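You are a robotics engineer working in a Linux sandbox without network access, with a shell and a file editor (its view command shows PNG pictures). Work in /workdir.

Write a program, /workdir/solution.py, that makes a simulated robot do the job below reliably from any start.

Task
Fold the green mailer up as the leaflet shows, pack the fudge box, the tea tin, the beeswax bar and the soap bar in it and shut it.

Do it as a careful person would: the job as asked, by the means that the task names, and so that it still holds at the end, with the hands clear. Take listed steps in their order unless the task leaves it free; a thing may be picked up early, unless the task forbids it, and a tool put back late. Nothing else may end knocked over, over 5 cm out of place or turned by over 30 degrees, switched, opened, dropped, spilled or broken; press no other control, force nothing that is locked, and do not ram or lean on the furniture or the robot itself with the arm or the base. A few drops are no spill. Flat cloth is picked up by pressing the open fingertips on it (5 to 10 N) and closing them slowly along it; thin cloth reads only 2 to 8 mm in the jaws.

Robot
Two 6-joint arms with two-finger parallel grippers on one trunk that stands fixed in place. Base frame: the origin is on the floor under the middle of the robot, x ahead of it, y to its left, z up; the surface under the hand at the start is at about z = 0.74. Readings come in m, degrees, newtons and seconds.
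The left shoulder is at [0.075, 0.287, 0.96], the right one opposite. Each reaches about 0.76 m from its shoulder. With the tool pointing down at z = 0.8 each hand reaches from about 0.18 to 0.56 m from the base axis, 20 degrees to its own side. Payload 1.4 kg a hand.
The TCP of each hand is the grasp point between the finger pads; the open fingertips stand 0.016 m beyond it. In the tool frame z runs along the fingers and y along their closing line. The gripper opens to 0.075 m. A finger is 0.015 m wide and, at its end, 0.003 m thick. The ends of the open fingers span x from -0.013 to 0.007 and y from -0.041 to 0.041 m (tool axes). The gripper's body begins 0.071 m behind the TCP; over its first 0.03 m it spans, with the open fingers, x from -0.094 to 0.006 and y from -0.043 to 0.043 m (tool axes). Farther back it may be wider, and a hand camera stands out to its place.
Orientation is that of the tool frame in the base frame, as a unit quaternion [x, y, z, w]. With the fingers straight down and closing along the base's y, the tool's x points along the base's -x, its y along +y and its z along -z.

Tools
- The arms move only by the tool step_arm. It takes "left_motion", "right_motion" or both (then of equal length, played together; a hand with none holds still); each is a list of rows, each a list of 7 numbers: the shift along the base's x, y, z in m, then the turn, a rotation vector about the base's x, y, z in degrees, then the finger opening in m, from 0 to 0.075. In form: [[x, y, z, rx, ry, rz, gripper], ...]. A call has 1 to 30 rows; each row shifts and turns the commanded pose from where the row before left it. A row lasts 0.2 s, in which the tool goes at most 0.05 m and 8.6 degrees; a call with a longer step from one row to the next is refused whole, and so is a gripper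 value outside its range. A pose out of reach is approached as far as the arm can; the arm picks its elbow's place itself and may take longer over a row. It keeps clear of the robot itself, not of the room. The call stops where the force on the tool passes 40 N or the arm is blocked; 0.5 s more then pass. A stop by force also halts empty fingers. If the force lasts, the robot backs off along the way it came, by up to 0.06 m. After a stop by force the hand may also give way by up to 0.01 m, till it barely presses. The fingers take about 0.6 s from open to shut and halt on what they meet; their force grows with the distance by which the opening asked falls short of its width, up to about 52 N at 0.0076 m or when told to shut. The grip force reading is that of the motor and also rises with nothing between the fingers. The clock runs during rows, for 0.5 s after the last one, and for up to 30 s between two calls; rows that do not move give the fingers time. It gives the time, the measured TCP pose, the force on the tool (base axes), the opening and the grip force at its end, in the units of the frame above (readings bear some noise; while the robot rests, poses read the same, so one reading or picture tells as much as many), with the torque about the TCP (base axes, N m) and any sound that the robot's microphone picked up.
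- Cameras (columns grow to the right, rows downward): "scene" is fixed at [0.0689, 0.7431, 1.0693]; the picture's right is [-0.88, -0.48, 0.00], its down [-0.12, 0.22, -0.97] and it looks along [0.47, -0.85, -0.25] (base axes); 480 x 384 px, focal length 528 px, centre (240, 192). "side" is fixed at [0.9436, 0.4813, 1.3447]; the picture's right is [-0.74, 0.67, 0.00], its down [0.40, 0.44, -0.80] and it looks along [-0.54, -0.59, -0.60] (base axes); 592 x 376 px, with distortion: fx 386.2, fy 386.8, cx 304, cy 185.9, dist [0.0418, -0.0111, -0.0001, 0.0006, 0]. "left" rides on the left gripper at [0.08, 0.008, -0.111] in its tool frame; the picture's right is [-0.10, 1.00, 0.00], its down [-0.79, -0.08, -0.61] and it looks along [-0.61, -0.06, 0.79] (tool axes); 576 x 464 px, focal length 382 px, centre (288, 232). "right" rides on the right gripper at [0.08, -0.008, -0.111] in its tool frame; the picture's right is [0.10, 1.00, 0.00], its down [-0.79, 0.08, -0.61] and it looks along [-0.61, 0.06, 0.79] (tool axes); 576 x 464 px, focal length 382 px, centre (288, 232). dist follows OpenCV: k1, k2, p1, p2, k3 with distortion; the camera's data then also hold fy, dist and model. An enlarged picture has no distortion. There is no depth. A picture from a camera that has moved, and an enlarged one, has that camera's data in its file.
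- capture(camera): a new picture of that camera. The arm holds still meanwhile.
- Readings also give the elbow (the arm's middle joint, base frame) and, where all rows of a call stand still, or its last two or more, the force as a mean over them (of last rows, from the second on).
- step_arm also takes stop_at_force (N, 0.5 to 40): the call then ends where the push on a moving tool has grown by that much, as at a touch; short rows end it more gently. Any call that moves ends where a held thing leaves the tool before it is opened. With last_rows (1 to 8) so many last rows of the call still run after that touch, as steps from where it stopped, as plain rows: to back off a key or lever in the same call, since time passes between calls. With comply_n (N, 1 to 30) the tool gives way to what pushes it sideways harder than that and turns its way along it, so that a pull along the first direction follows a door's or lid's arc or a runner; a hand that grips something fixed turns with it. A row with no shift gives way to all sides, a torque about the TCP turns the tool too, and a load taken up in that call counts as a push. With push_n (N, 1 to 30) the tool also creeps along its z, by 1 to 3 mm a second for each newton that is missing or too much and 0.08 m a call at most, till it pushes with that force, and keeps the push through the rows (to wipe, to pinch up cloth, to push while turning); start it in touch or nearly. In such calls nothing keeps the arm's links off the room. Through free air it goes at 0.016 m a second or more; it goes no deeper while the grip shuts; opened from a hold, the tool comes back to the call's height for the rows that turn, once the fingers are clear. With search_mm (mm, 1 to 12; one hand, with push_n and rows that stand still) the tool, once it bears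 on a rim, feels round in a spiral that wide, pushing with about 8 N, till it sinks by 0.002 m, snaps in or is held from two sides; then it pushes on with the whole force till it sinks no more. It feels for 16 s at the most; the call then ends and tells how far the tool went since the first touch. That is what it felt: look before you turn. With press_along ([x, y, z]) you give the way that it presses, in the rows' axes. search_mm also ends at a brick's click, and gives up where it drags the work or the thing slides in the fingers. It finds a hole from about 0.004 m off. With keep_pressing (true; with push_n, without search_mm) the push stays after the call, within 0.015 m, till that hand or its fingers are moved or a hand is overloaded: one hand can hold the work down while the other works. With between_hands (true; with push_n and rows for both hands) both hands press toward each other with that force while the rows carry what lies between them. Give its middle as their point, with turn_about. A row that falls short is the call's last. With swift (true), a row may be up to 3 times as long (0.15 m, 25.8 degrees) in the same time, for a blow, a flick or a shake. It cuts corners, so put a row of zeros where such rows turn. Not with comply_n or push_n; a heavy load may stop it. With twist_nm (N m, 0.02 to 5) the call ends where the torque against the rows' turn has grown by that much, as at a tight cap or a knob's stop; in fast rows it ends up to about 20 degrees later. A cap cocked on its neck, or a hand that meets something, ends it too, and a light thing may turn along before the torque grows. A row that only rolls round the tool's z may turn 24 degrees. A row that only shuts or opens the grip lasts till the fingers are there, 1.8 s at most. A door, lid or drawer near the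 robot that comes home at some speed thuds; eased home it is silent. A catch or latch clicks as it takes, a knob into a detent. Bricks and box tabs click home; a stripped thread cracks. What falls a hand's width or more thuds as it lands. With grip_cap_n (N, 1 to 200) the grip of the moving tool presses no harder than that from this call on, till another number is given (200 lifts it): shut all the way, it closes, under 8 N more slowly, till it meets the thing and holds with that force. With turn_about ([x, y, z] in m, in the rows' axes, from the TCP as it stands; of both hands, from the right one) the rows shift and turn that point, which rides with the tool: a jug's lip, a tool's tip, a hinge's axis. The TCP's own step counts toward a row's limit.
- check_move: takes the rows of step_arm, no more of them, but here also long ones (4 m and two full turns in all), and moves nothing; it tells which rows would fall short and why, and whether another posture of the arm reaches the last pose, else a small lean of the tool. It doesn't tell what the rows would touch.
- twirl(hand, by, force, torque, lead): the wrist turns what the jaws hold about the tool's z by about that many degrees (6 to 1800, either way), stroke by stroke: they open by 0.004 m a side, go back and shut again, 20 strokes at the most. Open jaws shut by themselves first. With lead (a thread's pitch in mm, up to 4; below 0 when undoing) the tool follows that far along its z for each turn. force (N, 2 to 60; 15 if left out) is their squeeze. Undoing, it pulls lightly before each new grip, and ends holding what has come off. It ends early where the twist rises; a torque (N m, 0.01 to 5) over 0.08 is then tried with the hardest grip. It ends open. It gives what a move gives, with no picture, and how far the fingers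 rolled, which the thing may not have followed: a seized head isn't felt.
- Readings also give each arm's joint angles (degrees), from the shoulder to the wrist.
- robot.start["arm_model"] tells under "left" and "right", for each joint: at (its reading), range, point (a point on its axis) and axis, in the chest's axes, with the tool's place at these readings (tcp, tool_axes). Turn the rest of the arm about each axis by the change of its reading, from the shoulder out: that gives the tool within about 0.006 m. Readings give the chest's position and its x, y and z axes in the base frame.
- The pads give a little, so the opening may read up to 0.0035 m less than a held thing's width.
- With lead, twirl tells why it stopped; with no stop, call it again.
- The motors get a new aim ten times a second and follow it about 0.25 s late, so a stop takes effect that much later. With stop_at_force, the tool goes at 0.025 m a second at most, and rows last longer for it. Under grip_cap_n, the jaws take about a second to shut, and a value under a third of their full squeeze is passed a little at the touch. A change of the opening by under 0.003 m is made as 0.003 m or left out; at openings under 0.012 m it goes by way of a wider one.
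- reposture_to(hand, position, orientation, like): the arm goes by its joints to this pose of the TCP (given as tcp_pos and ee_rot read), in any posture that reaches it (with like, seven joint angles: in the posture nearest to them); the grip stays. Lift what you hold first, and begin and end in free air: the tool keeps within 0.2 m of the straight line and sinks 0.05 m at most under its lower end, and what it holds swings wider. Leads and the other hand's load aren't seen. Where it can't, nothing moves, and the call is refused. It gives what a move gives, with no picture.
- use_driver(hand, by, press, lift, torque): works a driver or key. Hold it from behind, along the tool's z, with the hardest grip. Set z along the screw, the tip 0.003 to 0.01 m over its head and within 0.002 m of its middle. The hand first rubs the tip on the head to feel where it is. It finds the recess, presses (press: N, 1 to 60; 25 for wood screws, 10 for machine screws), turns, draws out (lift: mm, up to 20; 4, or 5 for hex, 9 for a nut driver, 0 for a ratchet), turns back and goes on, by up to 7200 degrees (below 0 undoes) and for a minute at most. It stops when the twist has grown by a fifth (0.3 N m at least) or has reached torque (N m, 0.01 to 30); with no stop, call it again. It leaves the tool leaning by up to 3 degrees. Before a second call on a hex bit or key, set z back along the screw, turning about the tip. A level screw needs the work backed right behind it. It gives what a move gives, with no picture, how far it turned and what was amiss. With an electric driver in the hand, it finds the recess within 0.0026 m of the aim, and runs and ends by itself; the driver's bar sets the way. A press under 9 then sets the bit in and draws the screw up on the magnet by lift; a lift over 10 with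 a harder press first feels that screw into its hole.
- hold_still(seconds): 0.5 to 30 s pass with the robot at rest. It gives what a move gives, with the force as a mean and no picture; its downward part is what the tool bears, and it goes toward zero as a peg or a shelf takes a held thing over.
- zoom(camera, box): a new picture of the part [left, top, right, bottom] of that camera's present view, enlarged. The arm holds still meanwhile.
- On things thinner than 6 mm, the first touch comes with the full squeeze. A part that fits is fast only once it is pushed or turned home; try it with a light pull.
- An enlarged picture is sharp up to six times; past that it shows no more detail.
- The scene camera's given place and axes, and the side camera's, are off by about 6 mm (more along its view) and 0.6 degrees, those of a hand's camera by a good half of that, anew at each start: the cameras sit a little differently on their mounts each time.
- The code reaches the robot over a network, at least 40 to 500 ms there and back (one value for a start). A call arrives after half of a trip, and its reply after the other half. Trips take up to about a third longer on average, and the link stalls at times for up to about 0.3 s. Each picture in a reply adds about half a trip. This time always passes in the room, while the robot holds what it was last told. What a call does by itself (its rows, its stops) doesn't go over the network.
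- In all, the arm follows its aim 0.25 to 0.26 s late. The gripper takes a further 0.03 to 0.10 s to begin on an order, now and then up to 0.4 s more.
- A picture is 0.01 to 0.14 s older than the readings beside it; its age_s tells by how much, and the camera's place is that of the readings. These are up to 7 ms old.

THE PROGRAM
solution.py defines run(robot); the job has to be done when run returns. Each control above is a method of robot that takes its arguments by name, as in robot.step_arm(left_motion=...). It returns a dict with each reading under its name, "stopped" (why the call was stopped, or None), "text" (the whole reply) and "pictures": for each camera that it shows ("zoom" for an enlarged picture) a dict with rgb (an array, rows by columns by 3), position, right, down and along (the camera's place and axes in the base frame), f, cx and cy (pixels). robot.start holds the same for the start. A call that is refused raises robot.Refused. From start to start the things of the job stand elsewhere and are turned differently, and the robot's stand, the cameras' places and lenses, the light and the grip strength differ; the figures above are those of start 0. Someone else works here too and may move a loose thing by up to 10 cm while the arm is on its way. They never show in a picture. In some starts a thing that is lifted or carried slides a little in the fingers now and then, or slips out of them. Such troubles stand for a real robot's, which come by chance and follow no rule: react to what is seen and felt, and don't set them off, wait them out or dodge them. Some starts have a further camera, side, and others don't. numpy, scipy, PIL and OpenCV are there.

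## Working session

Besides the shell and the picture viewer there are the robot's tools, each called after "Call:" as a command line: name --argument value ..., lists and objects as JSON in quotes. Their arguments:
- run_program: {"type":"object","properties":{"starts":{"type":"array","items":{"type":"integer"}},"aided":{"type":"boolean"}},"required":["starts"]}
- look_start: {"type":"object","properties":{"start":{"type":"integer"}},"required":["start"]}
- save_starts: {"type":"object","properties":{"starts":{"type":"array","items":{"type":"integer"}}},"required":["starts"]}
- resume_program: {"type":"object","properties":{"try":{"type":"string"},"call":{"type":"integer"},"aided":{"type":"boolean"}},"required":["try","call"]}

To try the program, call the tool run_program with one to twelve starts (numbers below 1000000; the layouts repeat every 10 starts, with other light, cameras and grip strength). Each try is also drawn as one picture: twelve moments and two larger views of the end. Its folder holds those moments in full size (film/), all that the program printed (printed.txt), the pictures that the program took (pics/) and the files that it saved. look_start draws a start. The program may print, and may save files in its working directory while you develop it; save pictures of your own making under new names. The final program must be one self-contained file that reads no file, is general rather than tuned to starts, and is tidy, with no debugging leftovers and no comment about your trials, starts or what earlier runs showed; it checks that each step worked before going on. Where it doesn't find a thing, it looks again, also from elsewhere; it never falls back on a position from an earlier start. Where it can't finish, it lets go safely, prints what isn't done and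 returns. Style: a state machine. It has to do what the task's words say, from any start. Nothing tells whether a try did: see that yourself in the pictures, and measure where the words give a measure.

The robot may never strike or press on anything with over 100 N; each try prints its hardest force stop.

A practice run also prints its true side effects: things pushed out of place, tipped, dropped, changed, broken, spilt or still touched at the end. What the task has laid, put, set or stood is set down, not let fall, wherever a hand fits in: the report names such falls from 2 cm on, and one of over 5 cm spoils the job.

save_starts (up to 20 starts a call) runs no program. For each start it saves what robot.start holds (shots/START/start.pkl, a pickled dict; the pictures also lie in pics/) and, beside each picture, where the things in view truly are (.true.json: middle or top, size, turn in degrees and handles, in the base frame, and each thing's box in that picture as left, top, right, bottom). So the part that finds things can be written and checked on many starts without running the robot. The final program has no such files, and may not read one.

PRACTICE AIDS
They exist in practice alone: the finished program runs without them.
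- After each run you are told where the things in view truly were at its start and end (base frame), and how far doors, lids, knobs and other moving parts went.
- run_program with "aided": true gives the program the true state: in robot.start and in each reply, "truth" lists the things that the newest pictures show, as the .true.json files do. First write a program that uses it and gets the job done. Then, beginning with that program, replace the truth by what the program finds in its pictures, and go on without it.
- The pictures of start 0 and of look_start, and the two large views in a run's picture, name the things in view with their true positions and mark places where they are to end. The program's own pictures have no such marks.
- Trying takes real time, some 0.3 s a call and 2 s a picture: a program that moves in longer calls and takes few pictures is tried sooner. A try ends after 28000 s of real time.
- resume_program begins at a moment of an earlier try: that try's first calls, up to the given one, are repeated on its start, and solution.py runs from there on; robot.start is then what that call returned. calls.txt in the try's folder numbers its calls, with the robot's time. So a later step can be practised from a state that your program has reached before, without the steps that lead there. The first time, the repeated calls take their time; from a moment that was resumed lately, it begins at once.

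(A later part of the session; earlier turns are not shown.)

```bash
cd /workdir; cat dev/l_job.py dev/z_dev.py; cat /tmp/b.py; cat dev/build.sh
```

```text
# ---------------------------------------------------------------- the job

EARS = [f"{hand} {wall} ear" for hand in ("right", "left") for wall in ("back", "front")]
WALLS, SIDE_WALLS, WINGS = ["front", "back"], ["right outer", "left outer"], ["left wing", "right wing"]
DOUBTS = {"start_front": WALLS, "raise_front": WALLS, "raise_back": WALLS, "fold_ears": EARS,
          "roll_sides": SIDE_WALLS + WALLS, "pack": [], "start_tuck": ["tuck"], "finish_tuck": ["tuck"],
          "start_wings": WINGS, "finish_wings": WINGS, "shut_lid": ["lid"]}
PATIENCE = {"clear_table": 24, "place_blank": 16, "fold_ears": 8, "roll_sides": 10, "pack": 20}


class Job:
    """The state machine. A state looks whether its aim is met and names the next one; if not, it works and stays."""

    def __init__(self, robot):
        rig = self.rig = Rig(robot)
        self.survey, self.shover, self.packer, self.folder = Survey(rig), Shover(rig), Packer(rig), Closer(rig)
        self.state, self.visits, self.shaken = "wake", Counter(), False

    @property
    def angles(self):
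        return self.folder.mailer.angles

    def run(self):
        while self.state != "done" and self.visits[self.state] < PATIENCE.get(self.state, 5):
            self.visits[self.state] += 1
            self.step()
        if self.state != "done":
            with suppress(Trouble, self.rig.robot.Refused):
                self.let_go()
            print(f"Not done: gave up at '{self.state.replace('_', ' ')}'; that step and all later ones remain.")

    def step(self):
        try:
            if self.shaken:
                self.recover()
            self.state = getattr(self, self.state)()
        except (Trouble, self.rig.robot.Refused) as trouble:
            print(f"{self.state.replace('_', ' ')}: {trouble}")
            self.shaken = True

    def let_go(self):
        self.packer.give_up_hold()
        self.rig.back_off()
        self.wake()

    def recover(self):
        """After trouble: let go safely, stand back and look at the mailer anew."""
        self.let_go()
        if self.state in DOUBTS:
            self.folder.observe(DOUBTS[self.state], (*SIDE, "scene"), rocking=self.state in ("start_front", "raise_front"))
        self.shaken = False

    def square_up(self, place):
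        """Bring the mailer back before the robot if it has strayed; tells whether it had."""
        miss = self.folder.mailer.frame.minus(place)
        if abs(miss[0]) < 0.011 and abs(miss[1]) < 0.02 and abs(miss[5]) < 0.08:
            return False
        self.folder.square_up(place)
        self.folder.survey()
        return True

    def look_at_blank(self):
        """Find the flat blank in the scene camera's and both hands' pictures."""
        rig, arms = self.rig, self.rig.arms.values()
        self.folder.stand_back()
        views = {"scene": rig.watch("scene")} | {arm.name: rig.look(arm) for arm in arms}
        for name, view in views.items():
            if not self.survey.count(name):
                view.spread = np.repeat([0.02, 0.06] if name in SIDE else [0.01, 0.012], 3)
        rough, _ = search_blank(views.values())
        mailer, shares, _ = fit(list(views.values()), rough, (0.03, 0.03, 1e-6, 1e-6, 1e-6, 0.2), scales=(45,) + COARSE)
        self.folder.confirm_sight(max(shares) > 0.4)
        self.folder.mailer = mailer
        return views

    def wake(self):
        self.folder.stand_back()
        for arm in self.rig.arms.values():
            self.rig.resume(arm, 0)
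        return "calibrate"

    def calibrate(self):
        if min(map(self.survey.count, SIDE)) >= 4:
            return "find_goods"
        views = self.look_at_blank()
        self.survey.begin(self.folder.mailer)
        for name, view in views.items():
            self.survey.add(name, view)
        self.survey.solve()
        self.survey.tour(SURVEY_POSES[:5])
        self.folder.mailer = self.survey.solve()
        return "calibrate"

    def find_goods(self):
        missing = [good for good in self.packer.goods if not good.frame]
        if not missing:
            return "clear_table"
        self.packer.scan(missing)
        return "find_goods"

    def clear_table(self):
        packer = self.packer
        missing = [good for good in packer.goods if not good.frame]
        if missing:
            packer.scan(missing)
            return "clear_table"
        astray = [good for good in packer.goods if not packer.is_parked(good)]
        if not astray:
            return "place_blank"
        packer.park(min(astray, key=lambda good: good.frame.origin[0]))
        return "clear_table"

    def place_blank(self):
        self.look_at_blank()
        frame = self.folder.mailer.frame
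        miss = frame.minus(WORKPLACE.shifted(0.008 * X))
        if np.linalg.norm(miss[:2]) < 0.015 and abs(miss[5]) < 0.06:
            return "recalibrate"
        obstacles = [flat(good.frame.origin) for good in self.packer.goods]
        self.shover.shove(frame, self.shover.plan(frame, WORKPLACE.shifted(0.008 * X), obstacles))
        return "place_blank"

    def recalibrate(self):
        self.survey.begin(self.folder.mailer)
        self.survey.add("scene", self.rig.watch("scene", self.folder.mailer.corners()))
        self.survey.tour(SURVEY_POSES[4:])
        self.folder.mailer = self.survey.solve()
        return "start_front"

    def start_front(self):
        if self.angles["front"] > 50:
            return "raise_front"
        if np.linalg.norm(self.folder.mailer.rocked(0).frame.minus(WORKPLACE) * [1, 1, 0, 0, 0, 0.2]) > 0.045:
            return "place_blank"
        self.folder.start_front()
        self.folder.survey(("front", "back"), rocking=True)
        return "start_front"

    def raise_front(self):
        if self.angles["front"] > 80:
            return "raise_back"
        self.folder.raise_front()
        self.folder.survey(("front", "back"), rocking=True)
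        return "raise_front"

    def raise_back(self):
        if self.angles["back"] > 68:
            return "fold_ears"
        self.square_up(NEAR_PLACE)
        self.folder.raise_back()
        self.folder.survey(("back",))
        return "raise_back"

    def fold_ears(self):
        open_ears = [name for name in EARS if self.angles[name] < 68]
        if not open_ears:
            return "roll_sides"
        hand = open_ears[0].split()[0]
        self.square_up(WORKPLACE)
        self.folder.fold_ears(self.rig.arms[hand], [name.split()[1] for name in open_ears if hand in name])
        self.folder.survey([name for name in EARS if hand in name])
        return "fold_ears"

    def roll_sides(self):
        loose = [name for name in SIDE_WALLS if name not in self.folder.locked]
        if not loose:
            return "pack"
        self.square_up(WORKPLACE.shifted(0.006 * X))
        self.folder.roll_side(self.rig.arms[loose[0].split()[0]])
        self.folder.survey((loose[0], *WALLS))
        return "roll_sides"

    def pack(self):
        packer = self.packer
        self.square_up(LID_PLACE)
        packer.inspect(self.folder.survey(), self.folder.mailer)
        mailer = self.folder.mailer
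        askew = [good for good in packer.goods if good.packed and good.frame and good.nudges < 2 and packer.is_askew(good, mailer)]
        waiting = [good for good in packer.goods if not good.packed]
        if askew:
            packer.nudge(askew[0], mailer)
        elif not waiting:
            return "start_tuck"
        elif not waiting[0].frame:
            packer.scan(waiting[:1])
        elif packer.can_pack(waiting[0]):
            packer.pack(waiting[0], mailer)
        else:
            packer.park(waiting[0])
        return "pack"

    def start_tuck(self):
        if self.angles["tuck"] > 40:
            return "finish_tuck"
        self.square_up(LID_PLACE)
        self.folder.start_tuck()
        self.folder.survey(("tuck",), cameras=(*SIDE, "scene"))
        return "start_tuck"

    def finish_tuck(self):
        if self.angles["tuck"] > 80:
            return "start_wings"
        self.square_up(LID_PLACE)
        self.folder.finish_tuck(min(146 + 7 * self.visits["finish_tuck"], 170))
        self.folder.survey(("tuck",), cameras=(*SIDE, "scene"))
        return "finish_tuck"

    def start_wings(self):
        if min(self.angles[hand + " wing"] for hand in SIDE) > 35:
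            return "finish_wings"
        self.square_up(LID_PLACE)
        self.folder.start_wings()
        self.folder.survey(("left wing", "right wing"))
        return "start_wings"

    def finish_wings(self):
        if min(self.angles[hand + " wing"] for hand in SIDE) > 80:
            return "shut_lid"
        self.square_up(LID_PLACE)
        self.folder.finish_wings()
        self.folder.survey(("left wing", "right wing"))
        return "finish_wings"

    def shut_lid(self):
        if self.angles["lid"] > 86:
            return "done"
        self.square_up(LID_PLACE)
        self.folder.shut_lid()
        self.folder.survey(("lid",), cameras=(*SIDE, "scene"))
        return "shut_lid"


def run(robot):
    Job(robot).run()


# ---------------------------------------------------------------- development aids
import pickle, os, time, traceback, io, glob
np.set_printoptions(precision=1, suppress=True, linewidth=200)
LOG = open('log.txt', 'w')
def P(*a): _print(*[np.round(x, 2) if isinstance(x, float) else x for x in a], file=LOG, flush=True)
import builtins; _print = builtins.print
def print(*a): P('!!', *[x[:70] for x in a])
SPY=[None]
class Spy:
    job = None
    def __init__(s, robot, n=0): s.robot, s.n, s.start, s.Refused, s.last, s.T = robot, n, robot.start, robot.Refused, robot.start, {}; s.note(robot.start); SPY[0]=s
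    def note(s, r):
        for t in r.get('truth') or ():
            o = s.T.get(t['name']); s.T[t['name']] = t
            if o and s.job and 'now' not in t and 'centre' in t and 'inside' not in t['name']:
                d = np.linalg.norm(vec(*t['centre']) - o['centre']); h = s.job.packer.holding
                f = sys._getframe(); names = set()
                while f: names.add(f.f_code.co_name); f = f.f_back
                own = names & ({'shove', 'lift_front', 'fold_front', 'overfold', 'raise_side', 'square_up'} if 'mailer' in t['name'] else {'draw_in', 'put', 'square_up', 'nudge'})
                if d > 0.018 and not own and not (h and h[0].name == t['name']) and not any(g.packed and g.name == t['name'] for g in s.job.packer.goods): P(f"   [{s.n}] JUMP {t['name']} {d*1000:.0f} {t['yaw']-o['yaw']:.0f}", *(names & {'travel','hover','pinch','hold','tour','scan','release'}))
    def __getattr__(s, name):
        def call(**k):
            s.n += 1; r = getattr(s.robot, name)(**k); s.last = r; s.note(r)
            extra = [l for l in r['text'].split('\n') if not l.startswith(('left_', 'right_', 'time_s', 'chest', 'truth', 'stops so far')) and 'joints allow' not in l]
            if extra and name not in ('zoom', 'capture') and extra!=['stopped: None']: P('   [%d]' % s.n, ' | '.join(extra)[:300].replace('; the commanded pose is now the measured one',' (reset)').replace(' (the readings are from after the stop)',''), *([r.get('left_ft_force'), r.get('right_ft_force')] if r.get('stopped') else []))
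            return r
        return call
def short(k): return k.replace('right ','R').replace('left ','L').replace('front ear','fE').replace('back ear','bE')
def true_mailer(spy):
    return spy.T['green mailer'], {n[13:].replace('lid wing', 'wing').replace('wall top', 'top').replace(' wall', '').replace(' flap', ''): t['now'] for n, t in spy.T.items() if 'now' in t}
def now_angles(spy): return {n[13:].replace('lid wing', 'wing').replace('wall top', 'top').replace(' wall', '').replace(' flap', ''): t['now'] for t in spy.last.get('truth') or () for n in [t['name']] if 'now' in t}
def T(spy, tag=''):
    if 'green mailer' in spy.T:
        m = spy.T['green mailer']; P('  [%d]' % spy.n, tag, '|', *[round(c*1000) for c in m['centre']], m['yaw'], f"t{m['tilt']}" if m['tilt'] else '', ' '.join(f"{short(k)}={v:.0f}" for k, v in now_angles(spy).items() if abs(v) > 1.5))
    else: P('  [%d]' % spy.n, tag)
def overlay(view, mailer, name):
    im = view.rgb.copy(); im[view.hidden > 0] = im[view.hidden > 0] * 0.8 + 30
    for x, y in view.project(mailer.visible_edges(view.frame.origin)[0]):
        if abs(x) < 2000 and abs(y) < 2000: cv2.circle(im, (int(x), int(y)), 0, (255, 0, 255), -1)
    cv2.imwrite(name + '.png', im[..., ::-1])
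class _Pk(pickle.Pickler):
    def persistent_id(s, o):
        if isinstance(o, type) and globals().get(o.__name__) is o and o.__module__ == Frame.__module__: return o.__name__
        if isinstance(o, Spy) or type(o).__name__ == 'function' and o.__name__ in ('<lambda>', 'yellow', 'azure', 'white', 'crimson'): return 'SPY'
    def reducer_override(s, o):
        if type(o).__module__ == Frame.__module__ and globals().get(type(o).__name__) is type(o): return object.__new__, (type(o),), {k:v for k,v in o.__dict__.items() if k not in ('tones','wood','green_edges','glare')}
        return NotImplemented
class _Un(pickle.Unpickler):
    def persistent_load(s, n): return globals()[n]
def dump(o, name): _Pk(open(name + '.pkl', 'wb')).dump(o)
def load(path): return _Un(open(glob.glob('/workdir/runs/' + path + '.pkl')[0], 'rb')).load()
def state(arm, M=None):
    t, g = arm.tip, arm.goal
    if M is not None: t, g = M.inverse() @ t, M.inverse() @ g
    return f'{arm.name[0]} {t.origin * 1000} m{np.round(t.minus(g)[:3] * 1000).astype(int)} r{np.degrees(np.linalg.norm(t.minus(g)[3:])):.0f} g{arm.gap * 1000:.1f}'
def wrapped(cls, name):
    def deco(f):
        old = getattr(cls, name); setattr(cls, name, lambda *a, **k: f(old, *a, **k))
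    return deco
import sys
def where():
    f = sys._getframe(3); return f'{f.f_code.co_name}'
@wrapped(Rig, 'move')
def _(old, rig, ways, *a, **k):
    old(rig, ways, *a, **k); spy = rig.robot; m = spy.job.folder.mailer
    if m: M = m.rocked(0).frame; T(spy, '.' + where() + ' ' + ' ; '.join(state(a, M) + (f" P{np.round(M.axes.T@a.push).astype(int)}" if a.load.any() else '') + f" F{np.linalg.norm(spy.last[a.name+'_ft_force']):.0f}" for a in ways))
@wrapped(Rig, 'travel')
def _(old, rig, ways, *a, **k):
    old(rig, ways, *a, **k); T(rig.robot, '.' + where() + ' travel ' + ''.join(a.name[0] for a in ways))
_refit = refit
def refit(views, mailer, *a, **k):
    t0 = time.process_time(); m, sh = _refit(views, mailer, *a, **k); spy = SPY[0]; A = now_angles(spy)
    tm = spy.T.get('green mailer'); err = '' if not tm else f"err {np.round(m.frame.origin[:2]*1000-vec(*tm['centre'][:2])*1000).astype(int)} {wrap(m.frame.yaw-tm['yaw']):.0f}"
    P(' see', *np.round(m.frame.origin[:2]*1000).astype(int), f'{m.frame.yaw:.0f} t{np.degrees(np.arccos(m.frame.axes[2,2])):.0f} {err} sh {sh:.2f}', ' '.join(f"{short(k)}={v:.0f}" + (f"({A[k]:.0f})" if k in A and abs(A[k]-v) > 3 else '') for k, v in m.angles.items() if abs(v) > 4 or abs(A.get(k, 0)) > 9))
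    dump((views, mailer, a, k, A), f'v_{spy.n}')
    for i, v in enumerate(views): overlay(v, m, f'o_{spy.n}_{i}')
    return m, sh
def good_err(g, f):
    t = SPY[0].T.get(g.name)
    if f is None: return f'{g.name[:4]} none'
    return f"{g.name[:4]} {np.round(f.origin[:2]*1000).astype(int)} {f.yaw:.0f}" + (f" e{np.round((f.origin[:2]-t['centre'][:2])*1000).astype(int)} {(f.yaw-t['yaw']+90)%180-90:.0f}" if t else '')
_bare = bare_table
def bare_table(views): dump((views, SPY[0].T), f'scan_{SPY[0].n}'); return _bare(views)
@wrapped(Packer, 'scan')
def _(old, p, goods): old(p, goods); P(' scan', *[good_err(g, g.frame) + ';' for g in goods])
@wrapped(Good, 'locate')
def _(old, g, view, frame, reach, spin):
    f, c = old(g, view, frame, reach, spin); free=0
    if spin < 90 and SPY[0] and reach < .021:
        d = (frame.inverse() @ f).minus(Frame()); P(' loc', good_err(g, f), f'c{c:.2f} d{np.round(d[:2]*1000).astype(int)}'); dump((view, frame, reach, spin, free, g.name), f'g_{SPY[0].n}')
    return f, c
@wrapped(Packer, 'put')
def _(old, p, frame, slide=0.):
    g = p.holding[0]; old(p, frame, slide); frame = frame.shifted(slide); t = SPY[0].T.get(g.name); P(' put', good_err(g, frame), t and f"t{t['tilt']}")
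@wrapped(Packer, 'inspect')
def _(old, p, views, m):
    old(p, views, m)
    if not SPY[0]: return
    T = SPY[0].T; tm = T.get('green mailer'); out = []
    for g in p.goods:
        if g.packed:
            t = T.get(g.name); tr = np.round(Frame(tm['centre'], turn(Z, tm['yaw'])).inverse() @ t['centre'] * 1000).astype(int) if t and tm else ''
            out.append(f"{g.name[:4]} " + (f"{np.round((m.frame.inverse() @ g.frame.origin)[:2] * 1000).astype(int)} {(g.frame.yaw - m.frame.yaw) % 180:.0f}" if g.frame else 'none') + f" ({tr});")
    if out: P(' put inside', *out)
@wrapped(Survey, 'add')
def _(old, s, name, view, *a):
    f0 = view.frame; ok = old(s, name, view, *a); s.__dict__.setdefault('note', []).append(name[0] + (f'{np.linalg.norm((view.frame@Frame((0,0,.2))).minus(f0@Frame((0,0,.2)))[:3])*1000:.0f}' if ok else '-')); return ok
@wrapped(Survey, 'tour')
def _(old, s, poses): old(s, poses); P(' tour', *s.note); s.note = []
@wrapped(Job, 'look_at_blank')
def _(old, j, *a):
    v = old(j, *a); f = j.folder.mailer.frame; T(SPY[0], f'blank {np.round(f.origin[:2]*1000).astype(int)} {f.yaw:.0f}'); return v
@wrapped(Job, 'step')
def _(old, j):
    spy = j.rig.robot
    if getattr(j, 'lastn', -1) != spy.n or True: dump((j, spy.T), f'c_{spy.n}')
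    if j.state in STOP or j.state in DOUBTS and j.visits[j.state] > (TRIES if j.state not in PATIENCE else PATIENCE[j.state] * 3 // 4): P("STOPPED at", j.state); j.state = "done"; return
    if getattr(j, 'lastn', -1) != spy.n: P(f"== {j.state} @{spy.n}")
    j.lastn = spy.n; st = j.state; old(j)
    if j.state != st: j.lastn = -1
    if j.state == 'done' and spy.T: 
        m = spy.T['green mailer']; M = Frame(m['centre'], turn(Z, m['yaw'])); P('END', *[f"{n[:4]} {np.round((M.inverse()@t['centre'])*1000).astype(int)} t{t['tilt']};" for n, t in spy.T.items() if 'mailer' not in n and 'centre' in t], {short(k): round(v) for k, v in true_mailer(spy)[1].items()})
STOP = (); RESUME = None; TRIES = 3
def run(robot):
    try:
        if RESUME and robot.start['time_s'] > 1:
            job, TT = load(RESUME[0] + '/c_%d' % RESUME[1]); spy = job.rig.robot = Spy(robot, RESUME[1]); spy.T = TT | spy.T
            for g, h in zip(job.packer.goods, list_goods()): g.tint, g.slot, g.lean, g.slide = h.tint, h.slot, h.lean, h.slide; g.__dict__.setdefault('nudges', 0)
            job.packer.__dict__.setdefault('hand', 1); job.folder.__dict__.setdefault('vain_looks', 0); job.folder.__dict__.setdefault('locked', {h+' outer' for h in getattr(job,'locked',())})
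            job.visits[job.state] -= 1
            if 'patch' in globals(): patch(job)
        else: spy = Spy(robot); job = Job(spy)
        spy.job = job; job.run()
    except Exception: P('CRASH', " < ".join(l.strip().split(', line ')[-1] for l in traceback.format_exc().split("\n") if l.strip().startswith("File"))[-300:]); P(traceback.format_exc().split("\n")[-2][:200])
exec(open('/workdir/dev/zz_off.py').read())
for p in ('094_start45/v_365','094_start45/v_390','094_start45/v_416','094_start45/v_428','094_start45/v_450','094_start45/v_328','093_start31/v_400','093_start31/v_372'):
    vs,m,a,k,A=load(p)
    m2,sh=_refit(vs,m,('right outer','left outer','front','back')); print(p,round(sh,2),{short(k):(round(v),round(A.get(k,-1))) for k,v in m2.angles.items() if k.split()[-1] in('outer','top','inner') and 'right' in k})
for f in sorted(glob.glob('/workdir/runs/093_start31/v_*.pkl'))+sorted(glob.glob('/workdir/runs/094_start4[05]/v_[12]*.pkl')):
    vs,m,a,k,A=load(f[14:-4]); m2,sh=_refit(vs,m,*a,**k); w=np.mean([np.prod(view.sample(np.uint8(view.wood), m2.hem()[None]), axis=0).mean() for view in vs]); print(f[-7:-4],f'{sh:.2f}/{w:.3f}',end=' ')
for p in ('094_start42/g_50','094_start42/g_76','093_start32/g_323'):
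    v,fr,reach,spin,free,name=load(p); g=list_goods()[0]; v.balance(fr.origin); f,c=g.locate(v,fr,reach,spin)
    (contrast,), (seen,) = g.contrasts(v, g.shade(v,v.glare), f.origin[None], f.axes[None], 6 * MM); print('\n',p,c,g.presence(v,f),np.round(np.median(contrast,1)*100),end='')
# usage: build.sh "STOP=('x',); RESUME=('083_start0',12)" [extra file]
cd /workdir/dev; { cat [a-y]_*.py z_dev.py $2; echo "$1"; } > ../solution.py; python3 -m py_compile ../solution.py
```

```bash
cd /workdir; cat dev/i_goods.py; cat /tmp/t1.py; cat dev/zz_off.py
```

```text
# ---------------------------------------------------------------- the goods

SIDES = np.array([X, Y, -X, -Y])


class Good:
    """A flat thing to be packed. Its frame lies under its middle, with x along its length.

    `tint` picks out its colour from the logarithms of red, green and blue; `solid` tells that its sides share it.
    `slot` is its x, y, heading and bank in the mailer's frame, and `lean` the slant of the grip that gets it there.
    From there it is slid toward the lid by `slide`, with what lies behind it, which leaves the tuck flap room.
    """

    def __init__(self, name, size, tint, solid, slot, lean, slide=0):
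        self.name, self.size, self.tint, self.solid = name, vec(*size) * MM, tint, solid
        self.slot, self.lean, self.slide = slot, lean, slide * MM
        self.frame, self.packed, self.nudges = None, False, 0

    def hold(self, lean, bank=0):
        """Where the fingertips are when they hold it, in its own frame."""
        return Frame((0, 0, self.size[2] - GRIP_DEPTH), aim(0, lean, bank))

    def corners(self, frame):
        return frame @ ((CUBE + Z) * self.size / 2)

    def shade(self, view, least=0):
        """Where a view shows its colour."""
        shade = np.float32(np.clip(self.tint(*view.tones.transpose(2, 0, 1)), least, 1))
        return cv2.morphologyEx(cv2.GaussianBlur(shade, (0, 0), 0.7), cv2.MORPH_CLOSE, np.ones((5, 5)))

    def contrasts(self, view, shade, origins, axes, width):
        """For each placement, how well points along the four edges stand out, and which of them are in sight."""
        half, count = self.size / 2, len(origins)
        rim = (SIDES[:, None] + np.linspace(-0.85, 0.85, 10)[:, None] * np.roll(SIDES, 1, 0)[:, None]) * half
        probes = rim[:, :, None] + SIDES[:, None, None] * vec(-1, -0.4, 0.4, 1)[:, None] * width
        facing = np.einsum("nji,nj->ni", axes, view.frame.origin - origins) @ SIDES.T > np.abs(SIDES) @ half
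        local = probes + np.where(facing & self.solid, 0, self.size[2])[..., None, None, None] * Z
        values, seen = view.sample(shade, local.reshape(count, -1, 3) @ axes.transpose(0, 2, 1) + origins[:, None])
        seen = seen.reshape(count, 4, -1, 4).all(-1)
        return values.reshape(count, 4, -1, 4) @ vec(0.5, 0.5, -0.5, -0.5) * seen, seen

    def locate(self, view, frame, reach, spin):
        """The best place on the table within `reach` (m) and `spin` (degrees) of a guess, and how clearly it shows."""
        shade, steps = self.shade(view, view.glare * self.solid), vec(5 * MM, 5 * MM, np.radians(10))
        counts = np.ceil(vec(reach, reach, np.radians(spin)) / steps)
        for width in (12 * MM, 4 * MM, 2 * MM, 2 * MM):
            nudges = np.stack(np.meshgrid(*[np.arange(-n, n + 1) for n in counts]), -1).reshape(-1, 3) * steps
            origins, axes = frame @ (nudges * (X + Y)), frame.axes @ Rotation.from_rotvec(nudges * Z).as_matrix()
            best = np.argmax(self.contrasts(view, shade, origins, axes, width)[0].sum((1, 2)))
            frame, steps, counts = Frame(origins[best], axes[best]), steps / 2.5, (3, 3, 3)
        (contrast,), (seen,) = self.contrasts(view, shade, frame.origin[None], frame.axes[None], 6 * MM)
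        edges = sorted(np.median(c[s]) for c, s in zip(contrast, seen) if s.sum() > 2)
        return frame, min(edges[-3 if self.solid else 0], 1.5 * self.presence(view, frame)) if len(edges) > 2 else 0

    def presence(self, view, frame):
        """How much of its colour a view shows at a place."""
        spread = np.linspace(-0.45, 0.45, 9)
        points = np.stack(np.meshgrid(spread, spread, (0.3 if self.solid else 1, 1)), -1).reshape(18, 9, 3) * self.size
        values, seen = view.sample(self.shade(view), frame @ points)
        return values[seen].mean() if seen.mean() > 0.5 else 0

    def spots(self, view):
        """The few places on the table where a view shows most of this good's colour."""
        grid = table_grid(0.005) + (self.size[2] - CARD) * Z
        shade, seen = view.sample(self.shade(view), grid)
        seen = np.float32(seen & (np.linalg.norm(grid - view.frame.origin, axis=-1) < 0.7))
        inner, outer = (cv2.GaussianBlur(shade * seen, (0, 0), size) / (cv2.GaussianBlur(seen, (0, 0), size) + 0.05) for size in (3, 9))
        blobs = (inner - outer) * seen
        peaks = (blobs == cv2.dilate(blobs, np.ones((9, 9)))) & (blobs > 0.1)
        return [vec(*point[:2], TABLE) for point in grid[peaks][np.argsort(-blobs[peaks])[:4]]]

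    def sight(self, views, goods):
        """Where it lies on the table, apart from the other goods, by the view that shows it best; None if none does."""
        best, taken = (0, None), [good.frame.origin for good in goods if good is not self and good.frame]
        for view in views:
            for spot in self.spots(view):
                frame, clarity = self.locate(view, Frame(spot), 0.015, 90)
                if clarity > CLEARLY and all(np.linalg.norm(frame.origin - place) > 0.03 for place in taken):
                    best = max(best, (clarity / np.linalg.norm(spot - view.frame.origin) ** 2, frame), key=lambda pair: pair[0])
        return best[1]


CLEARLY = 0.2


class FloorPlan:
    """The inside of the open mailer from above, in cells of a millimetre: the goods' tops show light on its dark floor."""
    CELLS = np.stack(np.meshgrid(np.arange(-112, 113), np.arange(-77, 78), 21), -1)[:, :, 0] * MM

    def __init__(self, views, frame):
        self.frame, self.views, self.points = frame, views, frame @ self.CELLS
        for view in views:
            view.peer(frame @ (CUBE * (0.097, 0.063, 0) + WALL * Z))
        light = np.fmin.reduce(self.flatten([np.clip(np.minimum(3.3 * view.tones[..., 0] + 2.5, 3 - view.green / 4), -1, 1)
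                                             for view in views]))
        within = (np.abs(self.CELLS[..., :2]) < (0.101, 0.066)).all(-1)
        self.filled = np.where(within, np.nan_to_num(light), -2)

    def flatten(self, images):
        """Each view's image on the plan, with NaN where that view does not see."""
        samples = [view.sample(image, self.points) for view, image in zip(self.views, images)]
        return [np.where(seen, values, np.nan) for values, seen in samples]

    def find(self, good, guess, others):
        """Where a good lies beside the others, if anywhere; of like places, the one nearest to a guess."""
        merit = self.filled + 0.5 * np.nan_to_num(np.fmax.reduce(self.flatten([good.shade(view) for view in self.views])))
        for other in others:
            covered = (np.abs(other.frame.inverse() @ self.points)[..., :2] < other.size[:2] / 2).all(-1)
            merit[covered] = np.minimum(merit[covered], 0.1)
        offsets, best = np.stack(np.meshgrid(*[np.arange(-48, 49) * MM] * 2), -1), (0.45, None)
        stray = 0 if guess is None else 2 * np.linalg.norm((self.points - guess.origin)[..., :2], axis=-1)
        for heading in range(0, 180, 3):
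            shape = np.float32((np.abs(offsets @ turn(Z, heading)[:2, :2]) < good.size[:2] / 2).all(-1))
            scores = cv2.filter2D(np.float32(merit), -1, shape / shape.sum(), borderType=cv2.BORDER_REPLICATE) - stray
            if scores.max() > best[0]:
                cell = self.CELLS.reshape(-1, 3)[scores.argmax()]
                best = scores.max(), self.frame @ Frame((*cell[:2], CARD), turn(Z, heading))
        return best[1]


def yellow(red, green, blue):
    return 2.2 * (np.minimum(red, green) - blue + 0.5 * np.maximum(green, 0) - 0.1)


def azure(red, green, blue):
    return 2.2 * (np.minimum(blue - red, 3 * (blue - green)) - 0.5)


def white(red, green, blue):
    return np.minimum(2.2 * (blue + np.minimum(red + 0.1, 0) - 0.06), 5 * np.minimum(blue - red, 0.85 - blue + red))


def crimson(red, green, blue):
    return 2.5 * (np.minimum(red - green, 0.35 + 2 * (blue - green)) - 0.15)


def list_goods():
    """In the order of packing."""
    return [Good("beeswax bar", (70, 36, 17), yellow, True, (3, 40, 90, -22), 20),
            Good("tea tin", (74, 50, 18), azure, True, (2, -21, 0, 0), 27, slide=12),
            Good("soap bar", (72, 46, 18), white, False, (61, -6, 0, -8), 23),
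            Good("fudge box", (78, 52, 18), crimson, True, (-60, -7, 0, 10), 27)]
exec(open('/workdir/dev/zz_off.py').read())
import sys
pat=sys.argv[1]
for f in sorted(glob.glob(f'/workdir/runs/{pat}/g_*.pkl')):
    v,fr,reach,spin,free,name=load(f[14:-4])
    if free and free[1]==2: continue
    g=[g for g in list_goods() if g.name==name][0]; fr2,c=g.locate(v,fr,reach,spin); print(f[14:-4],name[:4],f'c{c:.2f} p{g.presence(v,fr2):.2f}',np.round(fr2.origin[:2]*1000),round(fr2.yaw))
for f in sorted(glob.glob(f'/workdir/runs/{pat}/scan_*.pkl'))[:int(sys.argv[2])]:
    vs,TT=load(f[14:-4]); G=list_goods(); out=[]; t0=time.time()
    for g in sorted(G,key=lambda g:not g.solid):
        g.frame=g.sight(vs,G); t=TT.get(g.name)
        out.append(g.name[:4]+(' none' if g.frame is None else f" {np.round((g.frame.origin[:2]-t['centre'][:2])*1000).astype(int)} {(g.frame.yaw-t['yaw']+90)%180-90:.0f}" if t else ' ?'))
    print(f[14:-4],*out,f'{time.time()-t0:.0f}s')
import os; exec(open('/workdir/dev/lib.py').read()); os.chdir('/tmp'); exec(open('/workdir/dev/z_dev.py').read()); P=print=_print
def show_good(path):
    v,fr,reach,spin,free,name=load(path); g=[g for g in list_goods() if g.name==name][0]; f,c=g.locate(v,fr,reach,spin)
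    im=v.rgb.copy(); im[v.hidden>0]=im[v.hidden>0]*.7+50
    for F,col in ((fr,(0,255,255)),(f,(255,0,255))): cv2.polylines(im,[np.int32(v.project(g.corners(F))[[1,3,7,5]]*16)],True,col,1,16,4)
    return im[...,::-1]
def mosaic(vs,cell=.0025):
    g=np.ascontiguousarray(table_grid(cell)[::-1].transpose(1,0,2)[::-1]); acc=0; w=1e-6
    for v in vs:
        c,seen=v.sample(v.rgb.astype(np.float32),g); k=(seen/np.linalg.norm(g-v.frame.origin,axis=-1)**8)[...,None]; acc=acc+c*k; w=w+k
    mos=np.uint8(acc/w)[...,::-1].copy(); b=cv2.resize(np.uint8(_bare(vs))[::-1].T[::-1].copy(),mos.shape[1::-1],interpolation=0)
    cv2.drawContours(mos,cv2.findContours(b,cv2.RETR_LIST,1)[0],-1,(255,0,255),1); return mos
```

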